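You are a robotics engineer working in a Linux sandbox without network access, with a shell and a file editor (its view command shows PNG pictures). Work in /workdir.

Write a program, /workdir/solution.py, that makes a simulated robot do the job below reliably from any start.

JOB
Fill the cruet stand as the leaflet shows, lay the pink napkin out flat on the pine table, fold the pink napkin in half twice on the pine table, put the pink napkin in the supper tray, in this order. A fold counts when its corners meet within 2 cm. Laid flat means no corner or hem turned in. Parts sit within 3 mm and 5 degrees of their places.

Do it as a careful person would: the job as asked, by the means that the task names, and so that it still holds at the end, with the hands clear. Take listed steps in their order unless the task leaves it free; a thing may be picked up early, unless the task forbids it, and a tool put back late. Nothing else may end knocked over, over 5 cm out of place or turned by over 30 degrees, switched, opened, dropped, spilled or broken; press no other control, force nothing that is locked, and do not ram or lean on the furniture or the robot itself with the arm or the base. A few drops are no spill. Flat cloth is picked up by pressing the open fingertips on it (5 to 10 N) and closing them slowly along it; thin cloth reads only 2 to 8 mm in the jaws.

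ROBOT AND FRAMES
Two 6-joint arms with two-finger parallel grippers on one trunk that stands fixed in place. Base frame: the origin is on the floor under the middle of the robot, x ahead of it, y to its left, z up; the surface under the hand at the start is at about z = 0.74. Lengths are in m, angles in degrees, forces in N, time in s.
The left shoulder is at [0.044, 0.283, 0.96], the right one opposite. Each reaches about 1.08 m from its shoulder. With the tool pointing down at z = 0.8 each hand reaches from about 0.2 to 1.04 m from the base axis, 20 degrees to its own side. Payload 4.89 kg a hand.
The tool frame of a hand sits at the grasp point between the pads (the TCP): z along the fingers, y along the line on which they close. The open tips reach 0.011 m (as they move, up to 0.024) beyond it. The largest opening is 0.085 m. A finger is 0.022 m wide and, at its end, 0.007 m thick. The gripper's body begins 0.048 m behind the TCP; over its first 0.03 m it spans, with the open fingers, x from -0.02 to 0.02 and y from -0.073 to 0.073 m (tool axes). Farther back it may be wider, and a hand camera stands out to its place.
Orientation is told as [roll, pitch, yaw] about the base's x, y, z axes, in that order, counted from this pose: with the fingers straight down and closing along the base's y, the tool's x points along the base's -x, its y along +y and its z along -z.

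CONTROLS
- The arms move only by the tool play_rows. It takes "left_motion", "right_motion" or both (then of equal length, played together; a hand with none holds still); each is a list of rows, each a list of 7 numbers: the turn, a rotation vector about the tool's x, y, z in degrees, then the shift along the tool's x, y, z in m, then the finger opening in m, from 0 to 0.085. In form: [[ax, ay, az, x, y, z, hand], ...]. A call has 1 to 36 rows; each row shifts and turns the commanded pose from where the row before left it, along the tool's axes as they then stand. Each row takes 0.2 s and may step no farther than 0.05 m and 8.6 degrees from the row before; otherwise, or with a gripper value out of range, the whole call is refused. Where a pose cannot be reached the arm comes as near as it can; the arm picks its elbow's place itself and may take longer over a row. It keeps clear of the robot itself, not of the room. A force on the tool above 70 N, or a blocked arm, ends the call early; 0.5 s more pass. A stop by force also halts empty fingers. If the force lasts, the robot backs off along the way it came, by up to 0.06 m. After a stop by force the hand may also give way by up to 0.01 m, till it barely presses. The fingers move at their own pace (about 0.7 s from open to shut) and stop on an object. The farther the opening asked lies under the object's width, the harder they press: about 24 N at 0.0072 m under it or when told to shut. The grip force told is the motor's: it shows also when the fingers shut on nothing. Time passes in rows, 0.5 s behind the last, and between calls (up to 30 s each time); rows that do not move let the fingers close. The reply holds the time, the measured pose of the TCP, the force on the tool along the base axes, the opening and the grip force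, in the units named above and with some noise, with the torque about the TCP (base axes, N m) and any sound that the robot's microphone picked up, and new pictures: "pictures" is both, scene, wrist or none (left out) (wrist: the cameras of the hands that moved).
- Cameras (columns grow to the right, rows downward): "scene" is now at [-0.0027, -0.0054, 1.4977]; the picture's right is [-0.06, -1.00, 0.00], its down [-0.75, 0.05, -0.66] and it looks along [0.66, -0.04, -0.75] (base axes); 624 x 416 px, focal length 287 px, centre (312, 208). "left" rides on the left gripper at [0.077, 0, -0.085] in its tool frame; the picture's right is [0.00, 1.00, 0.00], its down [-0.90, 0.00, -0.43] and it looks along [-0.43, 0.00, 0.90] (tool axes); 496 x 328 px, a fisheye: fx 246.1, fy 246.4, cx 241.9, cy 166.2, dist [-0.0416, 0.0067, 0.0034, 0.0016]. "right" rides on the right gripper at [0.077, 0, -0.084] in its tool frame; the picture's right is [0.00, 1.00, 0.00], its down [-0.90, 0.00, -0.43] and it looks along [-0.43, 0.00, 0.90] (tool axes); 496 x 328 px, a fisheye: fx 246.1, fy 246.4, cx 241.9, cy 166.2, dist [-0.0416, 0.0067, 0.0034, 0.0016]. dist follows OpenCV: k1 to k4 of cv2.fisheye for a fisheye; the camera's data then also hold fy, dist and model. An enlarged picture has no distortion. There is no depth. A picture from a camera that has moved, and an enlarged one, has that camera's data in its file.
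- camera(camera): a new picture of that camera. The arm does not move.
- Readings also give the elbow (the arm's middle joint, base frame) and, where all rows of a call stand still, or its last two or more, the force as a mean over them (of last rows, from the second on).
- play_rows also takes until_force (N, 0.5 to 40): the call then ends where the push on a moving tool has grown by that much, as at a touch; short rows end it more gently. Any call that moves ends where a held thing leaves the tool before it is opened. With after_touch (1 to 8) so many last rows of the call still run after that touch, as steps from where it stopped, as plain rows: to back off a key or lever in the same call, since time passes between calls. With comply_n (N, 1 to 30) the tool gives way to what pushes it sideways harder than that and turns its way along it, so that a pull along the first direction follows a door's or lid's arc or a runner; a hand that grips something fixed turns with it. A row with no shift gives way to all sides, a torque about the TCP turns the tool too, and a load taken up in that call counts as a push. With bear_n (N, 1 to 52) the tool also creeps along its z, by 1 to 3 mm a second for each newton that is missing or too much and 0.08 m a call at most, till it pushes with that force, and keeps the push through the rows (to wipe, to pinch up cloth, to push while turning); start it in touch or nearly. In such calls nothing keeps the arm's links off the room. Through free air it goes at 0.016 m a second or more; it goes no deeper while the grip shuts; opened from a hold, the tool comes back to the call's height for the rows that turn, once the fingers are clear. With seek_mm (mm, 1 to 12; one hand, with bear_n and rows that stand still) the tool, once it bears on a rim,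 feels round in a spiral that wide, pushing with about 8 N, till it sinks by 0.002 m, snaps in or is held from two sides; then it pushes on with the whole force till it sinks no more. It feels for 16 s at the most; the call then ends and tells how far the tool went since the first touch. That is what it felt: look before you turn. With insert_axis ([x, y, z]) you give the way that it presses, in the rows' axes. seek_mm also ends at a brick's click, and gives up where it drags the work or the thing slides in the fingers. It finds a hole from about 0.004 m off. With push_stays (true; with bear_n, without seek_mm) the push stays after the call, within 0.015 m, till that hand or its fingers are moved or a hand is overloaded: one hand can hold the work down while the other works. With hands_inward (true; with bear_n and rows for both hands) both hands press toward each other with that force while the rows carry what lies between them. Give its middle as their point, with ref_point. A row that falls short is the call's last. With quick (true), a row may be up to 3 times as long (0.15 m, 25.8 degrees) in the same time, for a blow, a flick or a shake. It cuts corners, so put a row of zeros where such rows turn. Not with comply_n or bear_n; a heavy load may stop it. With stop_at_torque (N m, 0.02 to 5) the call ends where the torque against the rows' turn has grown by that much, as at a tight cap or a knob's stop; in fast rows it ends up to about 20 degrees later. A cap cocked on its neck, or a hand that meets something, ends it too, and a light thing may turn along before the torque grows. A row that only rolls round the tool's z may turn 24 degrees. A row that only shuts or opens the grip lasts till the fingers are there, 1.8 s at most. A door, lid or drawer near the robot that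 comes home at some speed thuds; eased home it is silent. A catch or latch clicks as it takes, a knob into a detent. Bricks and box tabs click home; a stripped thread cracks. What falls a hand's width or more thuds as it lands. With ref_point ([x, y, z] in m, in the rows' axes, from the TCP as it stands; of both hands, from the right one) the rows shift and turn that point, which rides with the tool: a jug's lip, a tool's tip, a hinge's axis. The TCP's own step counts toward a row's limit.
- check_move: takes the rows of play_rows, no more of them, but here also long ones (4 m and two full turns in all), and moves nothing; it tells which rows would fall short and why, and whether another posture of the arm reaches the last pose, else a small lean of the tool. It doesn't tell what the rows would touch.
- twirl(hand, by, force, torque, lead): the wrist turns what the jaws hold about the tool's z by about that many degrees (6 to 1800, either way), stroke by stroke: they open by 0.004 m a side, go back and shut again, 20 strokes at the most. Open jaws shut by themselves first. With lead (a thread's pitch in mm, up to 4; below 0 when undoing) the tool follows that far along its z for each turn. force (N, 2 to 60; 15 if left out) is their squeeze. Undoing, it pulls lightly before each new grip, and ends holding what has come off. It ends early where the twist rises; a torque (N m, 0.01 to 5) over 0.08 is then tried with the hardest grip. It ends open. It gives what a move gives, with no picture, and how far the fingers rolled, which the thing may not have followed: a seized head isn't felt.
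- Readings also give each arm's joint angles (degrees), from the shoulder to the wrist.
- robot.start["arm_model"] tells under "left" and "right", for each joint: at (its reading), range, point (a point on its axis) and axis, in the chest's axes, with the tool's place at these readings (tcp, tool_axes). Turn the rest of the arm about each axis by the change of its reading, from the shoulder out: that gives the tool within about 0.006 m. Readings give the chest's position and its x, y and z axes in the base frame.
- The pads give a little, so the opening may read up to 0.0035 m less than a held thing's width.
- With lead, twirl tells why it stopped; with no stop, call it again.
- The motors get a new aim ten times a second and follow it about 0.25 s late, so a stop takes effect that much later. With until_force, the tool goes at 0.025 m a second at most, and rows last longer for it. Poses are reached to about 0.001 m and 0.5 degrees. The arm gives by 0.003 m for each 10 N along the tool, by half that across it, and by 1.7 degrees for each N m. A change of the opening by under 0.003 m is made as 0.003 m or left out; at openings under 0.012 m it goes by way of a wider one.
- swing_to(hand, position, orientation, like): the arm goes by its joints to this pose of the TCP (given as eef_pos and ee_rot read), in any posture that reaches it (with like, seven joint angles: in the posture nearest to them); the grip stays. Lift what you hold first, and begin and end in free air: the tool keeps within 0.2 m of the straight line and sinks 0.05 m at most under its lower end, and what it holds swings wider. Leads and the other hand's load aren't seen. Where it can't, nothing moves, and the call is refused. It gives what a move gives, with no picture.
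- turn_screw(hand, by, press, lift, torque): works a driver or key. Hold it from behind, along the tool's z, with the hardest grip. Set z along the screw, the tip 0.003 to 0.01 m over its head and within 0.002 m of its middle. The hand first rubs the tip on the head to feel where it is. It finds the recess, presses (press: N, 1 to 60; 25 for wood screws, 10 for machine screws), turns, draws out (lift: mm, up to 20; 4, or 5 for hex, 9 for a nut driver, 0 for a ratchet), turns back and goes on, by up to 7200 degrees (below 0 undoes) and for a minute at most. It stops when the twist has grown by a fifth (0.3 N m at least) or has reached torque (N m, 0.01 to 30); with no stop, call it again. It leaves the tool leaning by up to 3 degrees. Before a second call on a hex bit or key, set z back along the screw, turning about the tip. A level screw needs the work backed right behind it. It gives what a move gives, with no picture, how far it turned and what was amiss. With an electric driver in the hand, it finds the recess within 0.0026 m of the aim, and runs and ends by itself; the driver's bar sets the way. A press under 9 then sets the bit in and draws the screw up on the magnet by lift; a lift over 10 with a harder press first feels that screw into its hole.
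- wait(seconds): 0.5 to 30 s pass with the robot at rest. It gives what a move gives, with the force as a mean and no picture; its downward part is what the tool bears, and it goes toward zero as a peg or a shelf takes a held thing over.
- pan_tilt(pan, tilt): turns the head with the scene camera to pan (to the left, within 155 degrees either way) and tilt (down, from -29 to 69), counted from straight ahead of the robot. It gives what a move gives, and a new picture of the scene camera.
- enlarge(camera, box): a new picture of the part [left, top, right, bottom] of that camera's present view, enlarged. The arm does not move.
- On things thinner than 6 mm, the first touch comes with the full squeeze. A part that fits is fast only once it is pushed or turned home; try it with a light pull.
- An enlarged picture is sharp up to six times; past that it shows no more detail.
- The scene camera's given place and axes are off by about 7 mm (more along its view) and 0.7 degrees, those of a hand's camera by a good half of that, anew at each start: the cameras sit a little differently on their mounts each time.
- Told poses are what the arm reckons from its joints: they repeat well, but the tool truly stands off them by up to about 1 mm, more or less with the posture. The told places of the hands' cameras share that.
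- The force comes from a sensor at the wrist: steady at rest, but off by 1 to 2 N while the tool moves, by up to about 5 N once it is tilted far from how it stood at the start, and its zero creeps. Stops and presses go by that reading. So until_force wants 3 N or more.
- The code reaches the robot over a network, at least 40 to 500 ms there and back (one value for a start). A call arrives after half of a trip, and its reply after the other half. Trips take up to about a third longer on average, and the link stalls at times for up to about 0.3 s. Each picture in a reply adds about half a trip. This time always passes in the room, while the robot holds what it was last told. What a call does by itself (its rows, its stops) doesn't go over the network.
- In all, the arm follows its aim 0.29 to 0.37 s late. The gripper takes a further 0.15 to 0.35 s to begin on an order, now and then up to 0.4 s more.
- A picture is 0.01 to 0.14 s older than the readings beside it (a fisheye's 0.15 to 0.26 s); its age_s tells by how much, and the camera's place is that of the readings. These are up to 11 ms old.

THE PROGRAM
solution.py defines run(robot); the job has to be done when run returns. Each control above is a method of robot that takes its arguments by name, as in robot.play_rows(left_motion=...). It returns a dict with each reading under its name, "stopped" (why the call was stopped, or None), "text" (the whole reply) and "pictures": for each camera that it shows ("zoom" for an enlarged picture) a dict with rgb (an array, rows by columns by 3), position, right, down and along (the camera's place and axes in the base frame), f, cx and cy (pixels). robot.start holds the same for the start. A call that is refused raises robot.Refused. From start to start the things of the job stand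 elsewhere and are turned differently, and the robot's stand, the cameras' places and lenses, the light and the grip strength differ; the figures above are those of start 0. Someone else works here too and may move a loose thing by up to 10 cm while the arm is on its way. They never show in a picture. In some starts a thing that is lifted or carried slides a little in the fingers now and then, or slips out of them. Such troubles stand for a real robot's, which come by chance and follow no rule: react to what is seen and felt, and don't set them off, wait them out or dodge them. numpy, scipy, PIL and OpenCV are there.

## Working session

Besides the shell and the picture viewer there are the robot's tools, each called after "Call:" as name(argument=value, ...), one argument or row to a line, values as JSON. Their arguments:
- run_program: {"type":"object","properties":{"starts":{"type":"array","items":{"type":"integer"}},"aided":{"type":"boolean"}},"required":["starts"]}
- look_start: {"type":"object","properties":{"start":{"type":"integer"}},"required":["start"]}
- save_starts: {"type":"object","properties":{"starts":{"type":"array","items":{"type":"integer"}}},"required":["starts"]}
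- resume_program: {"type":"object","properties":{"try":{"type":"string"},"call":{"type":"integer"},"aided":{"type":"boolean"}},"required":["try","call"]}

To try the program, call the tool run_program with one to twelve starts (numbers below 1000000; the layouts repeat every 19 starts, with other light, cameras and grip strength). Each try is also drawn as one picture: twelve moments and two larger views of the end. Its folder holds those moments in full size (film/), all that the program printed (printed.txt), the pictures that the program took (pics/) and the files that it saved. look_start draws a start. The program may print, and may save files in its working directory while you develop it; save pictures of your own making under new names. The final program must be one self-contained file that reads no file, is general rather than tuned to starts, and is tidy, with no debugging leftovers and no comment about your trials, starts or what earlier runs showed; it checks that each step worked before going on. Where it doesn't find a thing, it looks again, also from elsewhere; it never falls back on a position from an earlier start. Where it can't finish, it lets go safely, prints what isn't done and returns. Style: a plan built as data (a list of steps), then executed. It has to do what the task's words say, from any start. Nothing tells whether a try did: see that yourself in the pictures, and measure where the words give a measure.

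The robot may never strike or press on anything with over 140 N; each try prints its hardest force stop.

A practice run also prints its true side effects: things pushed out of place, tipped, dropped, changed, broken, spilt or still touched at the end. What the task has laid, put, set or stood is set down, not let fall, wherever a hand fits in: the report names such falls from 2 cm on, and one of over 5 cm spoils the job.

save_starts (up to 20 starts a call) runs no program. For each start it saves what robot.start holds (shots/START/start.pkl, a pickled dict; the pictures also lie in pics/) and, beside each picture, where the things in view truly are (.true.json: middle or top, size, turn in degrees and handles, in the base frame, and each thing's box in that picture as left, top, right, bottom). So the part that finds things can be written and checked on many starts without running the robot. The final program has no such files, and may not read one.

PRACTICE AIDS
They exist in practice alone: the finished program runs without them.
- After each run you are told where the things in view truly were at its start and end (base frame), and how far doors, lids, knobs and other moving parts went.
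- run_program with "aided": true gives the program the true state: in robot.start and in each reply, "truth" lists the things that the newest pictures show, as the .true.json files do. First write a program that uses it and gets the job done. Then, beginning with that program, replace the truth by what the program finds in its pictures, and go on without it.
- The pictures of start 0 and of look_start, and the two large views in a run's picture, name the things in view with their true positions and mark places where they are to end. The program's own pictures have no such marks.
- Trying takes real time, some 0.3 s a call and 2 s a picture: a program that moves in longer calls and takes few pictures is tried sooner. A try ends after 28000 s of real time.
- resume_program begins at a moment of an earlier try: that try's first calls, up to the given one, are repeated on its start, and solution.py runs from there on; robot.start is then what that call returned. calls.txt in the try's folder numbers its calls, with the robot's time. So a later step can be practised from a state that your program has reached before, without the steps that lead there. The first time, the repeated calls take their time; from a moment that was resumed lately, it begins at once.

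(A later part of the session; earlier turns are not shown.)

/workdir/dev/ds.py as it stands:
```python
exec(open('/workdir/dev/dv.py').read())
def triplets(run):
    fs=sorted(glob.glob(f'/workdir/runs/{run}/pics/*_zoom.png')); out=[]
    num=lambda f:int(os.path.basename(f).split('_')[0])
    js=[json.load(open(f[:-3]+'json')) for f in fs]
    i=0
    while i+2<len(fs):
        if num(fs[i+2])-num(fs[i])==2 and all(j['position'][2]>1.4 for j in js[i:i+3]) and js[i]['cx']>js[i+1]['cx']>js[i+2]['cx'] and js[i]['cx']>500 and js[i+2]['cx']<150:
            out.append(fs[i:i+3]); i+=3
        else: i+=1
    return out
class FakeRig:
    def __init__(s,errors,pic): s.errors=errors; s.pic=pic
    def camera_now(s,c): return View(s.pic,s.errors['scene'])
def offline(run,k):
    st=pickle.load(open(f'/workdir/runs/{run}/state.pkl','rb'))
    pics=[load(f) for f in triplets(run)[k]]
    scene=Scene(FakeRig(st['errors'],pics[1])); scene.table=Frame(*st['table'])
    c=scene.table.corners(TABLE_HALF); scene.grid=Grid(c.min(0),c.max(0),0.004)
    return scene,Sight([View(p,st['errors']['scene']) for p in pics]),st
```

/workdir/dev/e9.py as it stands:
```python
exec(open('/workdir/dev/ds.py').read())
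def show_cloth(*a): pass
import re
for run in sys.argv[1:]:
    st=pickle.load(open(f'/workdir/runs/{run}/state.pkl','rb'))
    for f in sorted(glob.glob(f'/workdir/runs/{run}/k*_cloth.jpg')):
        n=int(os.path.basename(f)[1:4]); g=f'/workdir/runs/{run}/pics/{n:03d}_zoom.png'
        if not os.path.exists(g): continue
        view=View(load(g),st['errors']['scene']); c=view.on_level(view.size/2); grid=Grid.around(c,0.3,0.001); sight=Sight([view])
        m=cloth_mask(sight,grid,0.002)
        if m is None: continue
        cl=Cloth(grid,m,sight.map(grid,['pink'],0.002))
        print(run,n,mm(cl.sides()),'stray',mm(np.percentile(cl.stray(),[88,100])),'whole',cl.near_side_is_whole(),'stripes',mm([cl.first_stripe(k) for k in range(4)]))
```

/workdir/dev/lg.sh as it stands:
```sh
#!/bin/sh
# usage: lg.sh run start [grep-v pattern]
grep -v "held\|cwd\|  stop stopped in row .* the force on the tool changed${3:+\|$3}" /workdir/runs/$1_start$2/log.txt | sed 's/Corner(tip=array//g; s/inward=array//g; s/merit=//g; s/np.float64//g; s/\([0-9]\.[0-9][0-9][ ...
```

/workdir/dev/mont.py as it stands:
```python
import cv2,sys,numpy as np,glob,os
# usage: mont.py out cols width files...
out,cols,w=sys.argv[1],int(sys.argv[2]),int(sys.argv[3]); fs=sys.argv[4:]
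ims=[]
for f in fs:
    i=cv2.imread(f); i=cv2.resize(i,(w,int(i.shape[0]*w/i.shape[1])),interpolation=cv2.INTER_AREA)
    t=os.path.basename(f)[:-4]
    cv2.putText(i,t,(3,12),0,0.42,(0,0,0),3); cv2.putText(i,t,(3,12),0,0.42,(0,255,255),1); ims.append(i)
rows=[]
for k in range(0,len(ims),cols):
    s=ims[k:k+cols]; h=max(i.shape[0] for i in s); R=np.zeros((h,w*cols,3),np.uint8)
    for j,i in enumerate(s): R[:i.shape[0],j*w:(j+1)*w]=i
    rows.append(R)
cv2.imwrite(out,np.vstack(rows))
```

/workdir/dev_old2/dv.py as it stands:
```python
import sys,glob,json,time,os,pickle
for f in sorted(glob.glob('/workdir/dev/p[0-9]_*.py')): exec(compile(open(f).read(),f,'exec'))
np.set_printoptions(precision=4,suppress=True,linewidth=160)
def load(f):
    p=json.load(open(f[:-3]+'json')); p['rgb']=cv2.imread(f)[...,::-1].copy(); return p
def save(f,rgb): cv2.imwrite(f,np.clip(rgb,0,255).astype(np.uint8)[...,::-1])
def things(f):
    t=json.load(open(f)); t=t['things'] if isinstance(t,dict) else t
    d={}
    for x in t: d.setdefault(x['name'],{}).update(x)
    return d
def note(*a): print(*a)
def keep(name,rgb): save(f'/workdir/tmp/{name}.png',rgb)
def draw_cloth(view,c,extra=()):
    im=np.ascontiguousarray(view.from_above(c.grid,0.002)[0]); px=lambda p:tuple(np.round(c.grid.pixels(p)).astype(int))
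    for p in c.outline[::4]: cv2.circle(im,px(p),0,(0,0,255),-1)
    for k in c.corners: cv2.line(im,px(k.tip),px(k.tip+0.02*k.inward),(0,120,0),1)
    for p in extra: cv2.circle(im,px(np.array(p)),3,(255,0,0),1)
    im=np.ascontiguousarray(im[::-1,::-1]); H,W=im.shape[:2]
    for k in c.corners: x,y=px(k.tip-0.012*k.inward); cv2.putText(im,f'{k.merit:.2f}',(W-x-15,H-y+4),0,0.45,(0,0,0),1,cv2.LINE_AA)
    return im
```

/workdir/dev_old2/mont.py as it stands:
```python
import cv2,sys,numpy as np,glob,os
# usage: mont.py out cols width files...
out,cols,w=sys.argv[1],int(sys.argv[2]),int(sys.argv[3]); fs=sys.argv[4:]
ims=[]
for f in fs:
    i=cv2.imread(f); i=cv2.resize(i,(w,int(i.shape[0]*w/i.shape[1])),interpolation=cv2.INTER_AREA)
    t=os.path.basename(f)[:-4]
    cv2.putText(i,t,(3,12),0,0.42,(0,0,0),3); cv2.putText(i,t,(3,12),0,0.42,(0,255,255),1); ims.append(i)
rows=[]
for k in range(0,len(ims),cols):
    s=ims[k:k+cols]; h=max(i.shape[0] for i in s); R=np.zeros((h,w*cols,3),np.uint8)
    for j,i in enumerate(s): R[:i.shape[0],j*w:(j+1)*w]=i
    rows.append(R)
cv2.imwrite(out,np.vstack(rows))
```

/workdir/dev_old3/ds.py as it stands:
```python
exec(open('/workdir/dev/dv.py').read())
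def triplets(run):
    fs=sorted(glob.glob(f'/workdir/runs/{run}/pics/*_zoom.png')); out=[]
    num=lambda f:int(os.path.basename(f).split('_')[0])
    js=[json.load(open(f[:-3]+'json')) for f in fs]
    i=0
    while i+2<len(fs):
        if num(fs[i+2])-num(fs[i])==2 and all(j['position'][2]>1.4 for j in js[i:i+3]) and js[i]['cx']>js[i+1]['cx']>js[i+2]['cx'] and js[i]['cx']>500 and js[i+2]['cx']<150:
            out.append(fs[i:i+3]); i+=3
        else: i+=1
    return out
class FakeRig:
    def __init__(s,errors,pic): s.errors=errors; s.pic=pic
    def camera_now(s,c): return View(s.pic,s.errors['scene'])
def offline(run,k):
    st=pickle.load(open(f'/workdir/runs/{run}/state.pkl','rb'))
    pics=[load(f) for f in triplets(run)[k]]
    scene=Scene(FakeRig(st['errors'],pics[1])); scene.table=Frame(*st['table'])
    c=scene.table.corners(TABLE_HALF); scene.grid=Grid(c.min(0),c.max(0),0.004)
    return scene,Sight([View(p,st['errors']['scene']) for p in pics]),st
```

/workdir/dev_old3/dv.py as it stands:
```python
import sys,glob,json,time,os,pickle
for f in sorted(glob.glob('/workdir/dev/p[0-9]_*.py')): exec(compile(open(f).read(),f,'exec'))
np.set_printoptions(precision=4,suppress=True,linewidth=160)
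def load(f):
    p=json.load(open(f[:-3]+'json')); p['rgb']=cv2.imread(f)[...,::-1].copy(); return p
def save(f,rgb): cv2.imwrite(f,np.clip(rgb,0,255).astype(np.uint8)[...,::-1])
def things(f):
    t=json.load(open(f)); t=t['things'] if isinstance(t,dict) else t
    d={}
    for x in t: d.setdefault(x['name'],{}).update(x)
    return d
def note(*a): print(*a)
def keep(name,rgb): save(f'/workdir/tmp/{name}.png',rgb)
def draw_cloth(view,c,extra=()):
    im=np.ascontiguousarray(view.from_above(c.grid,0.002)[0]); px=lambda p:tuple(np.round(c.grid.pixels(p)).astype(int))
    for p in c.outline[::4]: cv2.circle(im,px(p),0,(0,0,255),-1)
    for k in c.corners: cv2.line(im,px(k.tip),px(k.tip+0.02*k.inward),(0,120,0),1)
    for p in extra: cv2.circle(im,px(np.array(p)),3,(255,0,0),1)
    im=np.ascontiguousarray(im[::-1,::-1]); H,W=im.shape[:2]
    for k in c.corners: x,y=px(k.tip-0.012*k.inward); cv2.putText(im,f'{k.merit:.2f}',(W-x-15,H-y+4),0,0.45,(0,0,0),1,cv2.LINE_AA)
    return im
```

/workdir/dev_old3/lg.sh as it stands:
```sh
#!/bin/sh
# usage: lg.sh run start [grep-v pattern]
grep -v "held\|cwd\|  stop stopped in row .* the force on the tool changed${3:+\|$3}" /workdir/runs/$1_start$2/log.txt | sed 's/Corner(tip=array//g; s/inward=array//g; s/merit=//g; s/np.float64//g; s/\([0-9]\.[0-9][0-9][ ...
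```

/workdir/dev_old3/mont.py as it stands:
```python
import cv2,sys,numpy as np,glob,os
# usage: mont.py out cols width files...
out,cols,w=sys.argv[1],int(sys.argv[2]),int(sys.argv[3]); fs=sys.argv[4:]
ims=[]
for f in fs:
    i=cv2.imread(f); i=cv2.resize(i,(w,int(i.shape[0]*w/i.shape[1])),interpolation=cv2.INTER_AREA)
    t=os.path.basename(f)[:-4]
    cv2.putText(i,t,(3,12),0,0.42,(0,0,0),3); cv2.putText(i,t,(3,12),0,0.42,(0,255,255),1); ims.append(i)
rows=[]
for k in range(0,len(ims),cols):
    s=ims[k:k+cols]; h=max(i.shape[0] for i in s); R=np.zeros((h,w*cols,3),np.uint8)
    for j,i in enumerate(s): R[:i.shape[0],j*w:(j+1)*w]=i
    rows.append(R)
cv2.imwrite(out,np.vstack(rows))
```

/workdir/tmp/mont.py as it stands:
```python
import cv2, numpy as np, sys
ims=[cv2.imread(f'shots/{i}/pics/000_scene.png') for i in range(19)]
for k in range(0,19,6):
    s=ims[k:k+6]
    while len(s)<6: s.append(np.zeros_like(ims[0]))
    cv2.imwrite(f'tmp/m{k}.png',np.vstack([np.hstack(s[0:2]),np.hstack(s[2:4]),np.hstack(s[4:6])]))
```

```bash
cd /workdir; cat >> dev/ds.py <<'E'
def zoom_of(run,n):
    ns=[int(l.split()[0]) for l in open(f'/workdir/runs/{run}/moves.txt') if ' enlarge ' in l and l[0].isdigit()]
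    fs=sorted(glob.glob(f'/workdir/runs/{run}/pics/*_zoom.png'))
    return fs[ns.index(n)] if n in ns and len(fs)==len(ns) else None
E
sed -i "s#g=f'/workdir/runs/{run}/pics/{n:03d}_zoom.png'#g=zoom_of(run,n)#; s#if not os.path.exists(g): continue#if not g: continue#" dev/e9.py; python3 dev/e9.py 042_start0 042_start1 042_start7 042_start12 042_start16 042_start5 040_start2 040_start6 040_start14
```

```text
042_start0 186 [177, 80, 187, 325] stray [33, 55] whole False stripes [93, 46, 92, 53]
042_start0 195 [197, 305, 188, 186] stray [80, 97] whole False stripes [35, 35, 95, 104]
042_start0 211 [307, 265, 305, 248] stray [4, 15] whole True stripes [75, 56, 93, 75]
042_start0 236 [308, 315, 309, 313] stray [2, 9] whole True stripes [58, 56, 77, 75]
042_start0 239 [308, 315, 309, 313] stray [2, 9] whole True stripes [58, 56, 77, 75]
042_start0 270 [315, 156, 311, 154] stray [2, 6] whole True stripes [91, 58, 65, 77]
042_start0 273 [315, 156, 311, 155] stray [2, 6] whole True stripes [91, 58, 65, 77]
042_start0 304 [154, 153, 163, 153] stray [3, 13] whole False stripes [94, 77, 59, 82]
042_start0 326 [154, 153, 164, 153] stray [3, 13] whole False stripes [94, 77, 59, 82]
042_start1 175 [228, 198, 164, 130] stray [34, 44] whole False stripes [103, 104, 55, 38]
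042_start1 184 [334, 126, 68, 226] stray [24, 28] whole False stripes [85, 60, 35, 49]
042_start1 200 [314, 245, 304, 274] stray [4, 20] whole True stripes [58, 59, 104, 71]
042_start1 218 [248, 180, 261, 388] stray [73, 123] whole False stripes [93, 83, 104, 75]
042_start1 234 [318, 242, 300, 260] stray [5, 21] whole True stripes [78, 56, 83, 77]
042_start1 259 [311, 318, 314, 313] stray [3, 11] whole True stripes [58, 57, 76, 76]
042_start1 268 [316, 340, 311, 301] stray [10, 34] whole True stripes [58, 56, 79, 77]
042_start1 284 [314, 319, 309, 306] stray [4, 16] whole True stripes [58, 58, 74, 75]
042_start1 294 [314, 319, 309, 306] stray [4, 16] whole True stripes [58, 58, 74, 75]
042_start1 319 [312, 313, 312, 318] stray [3, 10] whole True stripes [78, 57, 57, 77]
042_start1 322 [312, 313, 312, 318] stray [3, 10] whole True stripes [78, 57, 57, 77]
042_start1 370 [321, 155, 311, 156] stray [2, 5] whole True stripes [104, 59, 57, 77]
042_start1 373 [321, 155, 312, 156] stray [2, 5] whole True stripes [104, 59, 57, 77]
042_start1 393 [153, 308, 160, 339] stray [3, 9] whole False stripes [65, 57, 78, 104]
042_start7 191 [168, 255, 144, 105] stray [39, 62] whole False stripes [70, 48, 35, 93]
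042_start7 200 [201, 132, 180, 122] stray [119, 164] whole False stripes [71, 35, 54, 57]
042_start7 216 [319, 300, 281, 247] stray [5, 22] whole True stripes [77, 58, 35, 66]
042_start7 241 [314, 314, 314, 315] stray [2, 5] whole True stripes [58, 57, 76, 76]
042_start7 244 [314, 314, 314, 315] stray [2, 5] whole True stripes [58, 57, 76, 76]
042_start7 275 [320, 154, 313, 154] stray [2, 3] whole True stripes [91, 60, 64, 77]
042_start7 278 [320, 154, 313, 154] stray [2, 4] whole True stripes [91, 60, 64, 77]
042_start7 309 [161, 156, 156, 157] stray [1, 17] whole False stripes [100, 78, 60, 81]
042_start7 317 [161, 156, 156, 157] stray [1, 17] whole False stripes [99, 78, 60, 81]
042_start12 129 [181, 320, 170, 71] stray [38, 62] whole False stripes [101, 52, 35, 74]
042_start12 138 [99, 86, 99, 86] stray [269, 322] whole False stripes [35, 47, 55, 81]
042_start12 154 [233, 330, 276, 180] stray [18, 30] whole False stripes [48, 57, 92, 79]
042_start12 163 [55, 74, 117, 164] stray [118, 146] whole False stripes [104, 54, 35, 35]
042_start12 175 [251, 121, 164, 261] stray [25, 45] whole False stripes [68, 58, 95, 104]
042_start12 184 [204, 116, 133, 174] stray [40, 55] whole False stripes [55, 56, 75, 73]
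042_start16 175 [152, 135, 127, 181] stray [28, 39] whole False stripes [42, 46, 44, 61]
042_start16 184 [377, 121, 75, 263] stray [23, 33] whole False stripes [99, 71, 35, 104]
042_start16 206 [368, 301, 204, 294] stray [26, 42] whole False stripes [62, 104, 61, 71]
042_start16 212 [368, 300, 204, 295] stray [25, 41] whole False stripes [62, 104, 58, 71]
042_start16 237 [431, 359, 176, 373] stray [39, 56] whole False stripes [78, 95, 81, 90]
042_start16 243 [430, 359, 177, 371] stray [39, 55] whole False stripes [78, 95, 81, 89]
042_start16 268 [431, 371, 179, 366] stray [39, 53] whole False stripes [60, 90, 104, 91]
042_start16 274 [428, 367, 182, 367] stray [38, 51] whole False stripes [60, 91, 104, 93]
042_start16 299 [441, 369, 173, 370] stray [40, 57] whole False stripes [78, 89, 82, 104]
042_start16 305 [439, 365, 175, 372] stray [39, 56] whole False stripes [78, 92, 82, 104]
042_start16 330 [436, 360, 176, 370] stray [41, 56] whole False stripes [59, 104, 104, 104]
042_start16 336 [435, 360, 176, 370] stray [40, 55] whole False stripes [59, 104, 104, 104]
042_start5 170 [197, 190, 129, 217] stray [29, 37] whole False stripes [58, 55, 35, 92]
042_start5 176 [193, 195, 131, 212] stray [28, 36] whole False stripes [59, 57, 35, 87]
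042_start5 185 [261, 320, 221, 196] stray [68, 96] whole False stripes [35, 52, 104, 72]
042_start5 210 [315, 242, 295, 253] stray [6, 17] whole True stripes [76, 58, 81, 75]
042_start5 241 [312, 313, 314, 319] stray [3, 7] whole True stripes [59, 57, 77, 76]
042_start5 244 [312, 313, 314, 318] stray [3, 7] whole True stripes [59, 57, 77, 76]
042_start5 275 [319, 155, 314, 158] stray [2, 4] whole True stripes [90, 59, 66, 78]
042_start5 278 [319, 155, 314, 158] stray [2, 4] whole True stripes [90, 59, 66, 78]
040_start2 26 [211, 56, 197, 383] stray [34, 59] whole False stripes [53, 35, 91, 58]
040_start2 35 [226, 204, 160, 174] stray [29, 49] whole False stripes [35, 104, 76, 35]
040_start2 52 [320, 276, 288, 261] stray [5, 14] whole True stripes [76, 48, 104, 77]
040_start2 75 [311, 314, 313, 316] stray [3, 7] whole True stripes [59, 58, 76, 75]
040_start2 78 [311, 314, 313, 316] stray [3, 7] whole True stripes [59, 58, 76, 75]
040_start2 101 [319, 154, 312, 153] stray [2, 6] whole True stripes [80, 59, 73, 78]
040_start2 124 [159, 153, 171, 157] stray [2, 11] whole False stripes [74, 85, 82, 75]
040_start6 26 [197, 134, 180, 308] stray [17, 25] whole False stripes [52, 48, 83, 62]
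040_start6 35 [99, 184, 540, 493] stray [86, 139] whole False stripes [35, 87, 51, 63]
040_start6 52 [309, 290, 307, 262] stray [4, 14] whole True stripes [75, 56, 104, 77]
040_start6 75 [312, 314, 313, 315] stray [3, 26] whole True stripes [57, 56, 76, 77]
040_start6 98 [317, 321, 308, 307] stray [5, 35] whole True stripes [77, 57, 56, 77]
040_start6 104 [932, 226, 184, 922] stray [94, 179] whole False stripes [104, 60, 60, 104]
040_start6 127 [345, 318, 273, 311] stray [31, 103] whole False stripes [57, 71, 76, 76]
040_start6 150 [313, 320, 310, 311] stray [7, 36] whole True stripes [78, 56, 57, 76]
040_start6 175 [312, 313, 313, 316] stray [3, 20] whole True stripes [58, 58, 76, 75]
040_start6 198 [313, 322, 311, 311] stray [6, 34] whole True stripes [78, 57, 57, 76]
040_start6 204 [313, 324, 312, 309] stray [8, 39] whole True stripes [78, 57, 57, 76]
040_start6 227 [893, 218, 191, 874] stray [92, 172] whole False stripes [104, 47, 81, 92]
040_start6 250 [312, 319, 311, 312] stray [4, 34] whole True stripes [78, 56, 57, 77]
040_start6 273 [313, 309, 313, 312] stray [7, 46] whole True stripes [58, 58, 71, 76]
040_start6 279 [313, 308, 313, 312] stray [6, 43] whole True stripes [58, 58, 71, 76]
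040_start6 302 [314, 320, 311, 311] stray [4, 31] whole True stripes [78, 56, 56, 77]
040_start6 308 [313, 322, 312, 309] stray [7, 39] whole True stripes [77, 56, 57, 77]
040_start6 333 [832, 215, 189, 809] stray [91, 172] whole False stripes [77, 55, 73, 94]
040_start6 339 [312, 303, 315, 314] stray [4, 28] whole True stripes [58, 58, 71, 76]
040_start6 362 [822, 226, 192, 803] stray [90, 170] whole False stripes [104, 53, 62, 84]
040_start6 385 [840, 222, 191, 821] stray [91, 170] whole False stripes [78, 45, 81, 86]
040_start6 408 [315, 320, 309, 313] stray [5, 34] whole True stripes [78, 56, 58, 76]
040_start6 414 [314, 320, 309, 313] stray [5, 35] whole True stripes [78, 56, 58, 76]
040_start6 437 [761, 221, 186, 737] stray [87, 168] whole False stripes [104, 63, 73, 83]
040_start6 460 [314, 319, 309, 313] stray [4, 31] whole True stripes [77, 56, 57, 77]
040_start14 26 [192, 86, 199, 353] stray [25, 34] whole False stripes [49, 35, 82, 48]
040_start14 35 [175, 118, 175, 118] stray [130, 173] whole False stripes [40, 47, 76, 104]
040_start14 52 [316, 253, 311, 279] stray [12, 29] whole True stripes [77, 56, 104, 85]
040_start14 75 [313, 315, 313, 315] stray [2, 8] whole True stripes [59, 57, 76, 75]
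040_start14 98 [314, 310, 312, 317] stray [2, 9] whole True stripes [78, 57, 55, 76]
040_start14 121 [304, 315, 338, 316] stray [12, 31] whole True stripes [58, 56, 76, 84]
040_start14 144 [309, 309, 336, 320] stray [10, 30] whole True stripes [77, 57, 56, 85]
040_start14 169 [309, 314, 337, 315] stray [11, 30] whole True stripes [58, 58, 76, 84]
040_start14 192 [316, 320, 314, 311] stray [2, 11] whole True stripes [78, 57, 57, 78]
040_start14 215 [300, 317, 339, 317] stray [12, 31] whole True stripes [59, 57, 77, 85]
040_start14 238 [311, 315, 331, 315] stray [11, 30] whole True stripes [78, 56, 57, 84]
040_start14 261 [312, 314, 313, 314] stray [2, 4] whole True stripes [59, 57, 75, 76]
040_start14 264 [302, 315, 338, 316] stray [12, 31] whole True stripes [59, 56, 76, 84]
040_start14 287 [319, 163, 317, 157] stray [4, 8] whole True stripes [104, 58, 59, 82]
040_start14 310 [160, 159, 157, 154] stray [1, 4] whole False stripes [97, 76, 63, 83]
```

```bash
cd /workdir; R=runs/042_start1; python3 dev/mont.py tmp/m.png 3 520 $R/k200_cloth.jpg $R/k259_cloth.jpg $R/k268_cloth.jpg $R/k284_cloth.jpg $R/k319_cloth.jpg runs/042_start0/k236_cloth.jpg; W=230 dev/lg.sh 042 1 "look \|grip \|review\|hole\|down \|seated\|corner seen" | sed -n '9,50p'
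```

```text
[172 443s] STEP lay the napkin out flat
[175 450s] CLOTH area 0.321 open 0.26 top 0.798 [[666,43,1],[752,-42,1],[634,-139,1],[548,-72,1]] gaps [121,185,165,153,206,109]
[175 450s]   shape? 0 [0.217 0.158 0.192 0.130] 0.032 [0.0,0.84,0.3,0.47]
[175 450s]   pair ([0.663,0.045]),([0.951,0.308]),0.462) ([ 0.546,-0.074]),([0.993 ,0.118]),0.838) 2.138
[182 481s]   pinch right 0.042 0.001
[184 490s] CLOTH area 0.214 open 0.3 top 0.798 [[660,50,0],[750,-41,1],[646,-187,1],[566,-169,16]] gaps [128,237,239,179,225,83]
[191 540s]   pinch left 0.042 0.009
[193 558s]   taut 0.232
[195 588s]   lean 20
[200 600s] CLOTH area 0.895 open 0.79 top 0.766 [[740,145,4],[522,131,14],[529,-176,1],[731,-135,1]] gaps [219,384,280,307,339,206]
[200 600s]   shape? 0 [0.307 0.266 0.301 0.263] 0.017 [0.33,0.89,0.58,0.43]
[200 600s]   pair ([0.523,0.130]),([ 0.742,-0.670]),0.333) ([ 0.528,-0.177]),([0.644,0.764]),0.893) 2.461
[207 636s]   pinch right 0.042 0
[216 669s]   pinch right 0.048 0.001
[218 678s] CLOTH area 0.524 open 0.73 top 0.789 [[715,105,8],[500,109,14],[504,-152,29],[661,-179,1]] gaps [215,333,289,261,330,162]
[225 724s]   pinch left 0.042 0.001
[227 740s]   taut 0.213
[229 768s]   lean 20
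[234 780s] CLOTH area 0.870 open 0.78 top 0.77 [[531,155,1],[738,103,1],[726,-130,2],[527,-157,1]] gaps [213,345,312,233,335,201]
[234 780s]   shape? 0 [0.311 0.256 0.298 0.260] 0.019 [0.75,0.82,0.48,0.26]
[234 780s]   pair ([0.531,0.153]),([ 0.678,-0.734]),0.754) ([ 0.526 ,-0.157]),([0.748,0.663]),0.819) 4.331
[243 804s]   TRUE slid [[432,146,-11],[637,102,1],[630,-139,3],[432,-166,-8]] gaps [210,347,312,241,338,200] top 0.768 tips [[467,112,57],[467,-131,56]]
[250 824s]   TRUE scooped -30 [[436,139,31],[633,103,1],[625,-141,4],[440,-163,26]] gaps [202,339,302,244,330,188] top 0.771 tips [[451,114,7],[451,-137,7]]
[252 842s]   taut 0.257
[254 867s]   lean 30
[259 882s] CLOTH area 1.1 open 1 top 0.752 [[782,143,10],[468,143,10],[466,-160,12],[779,-166,1]] gaps [314,438,309,303,439,313]
[259 882s]   shape? 0 [0.305 0.307 0.31   0.318] 0.011 [0.45,0.65,0.61,0.52]
[259 882s]   pair ([0.788,0.143]),([-0.852 ,-0.523]),0.516) ([ 0.778,-0.166]),([-0.685, 0.727]),0.607) 3.112
[266 912s]   pinch right 0.042 0.001
[268 916s] CLOTH area 1.096 open 0.96 top 0.787 [[791,146,11],[483,109,10],[518,-195,12],[799,-132,15]] gaps [310,437,278,306,397,288]
[275 953s]   pinch left 0.042 0.001
[277 969s]   taut 0.240
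[279 991s]   lean 20
[284 1001s] CLOTH area 1.068 open 0.96 top 0.754 [[772,145,1],[480,139,9],[483,-167,10],[789,-145,1]] gaps [292,425,290,306,420,307]
[284 1001s]   shape? 0 [0.308 0.296 0.290 0.287] 0.017 [0.47,0.71,0.25,0.48]
[284 1001s] PRINT lay the napkin out flat: the napkin does not lie flat
[291 1012s] STEP lay the napkin out flat
[294 1018s] CLOTH area 1.068 open 0.96 top 0.754 [[772,145,1],[480,139,9],[483,-167,10],[789,-145,1]] gaps [292,425,290,306,420,307]
[294 1018s]   shape? 0 [0.308 0.296 0.290 0.287] 0.017 [0.56,0.73,0.22,0.47]
[294 1018s]   pair ([0.482 ,0.138]),([ 0.696,-0.717]),0.555) ([ 0.488,-0.169]),([0.601,0.798]),0.729) 4.012
[303 1041s]   TRUE slid [[734,147,2],[429,144,0],[430,-163,3],[742,-151,1]] gaps [305,434,298,307,430,312] top 0.752 tips [[467,109,57],[466,-129,56]]
[310 1063s]   TRUE scooped -30 [[732,147,2],[440,143,27],[443,-160,30],[739,-152,1]] gaps [293,423,299,303,421,298] top 0.77 tips [[451,118,7],[452,-132,8]]
```

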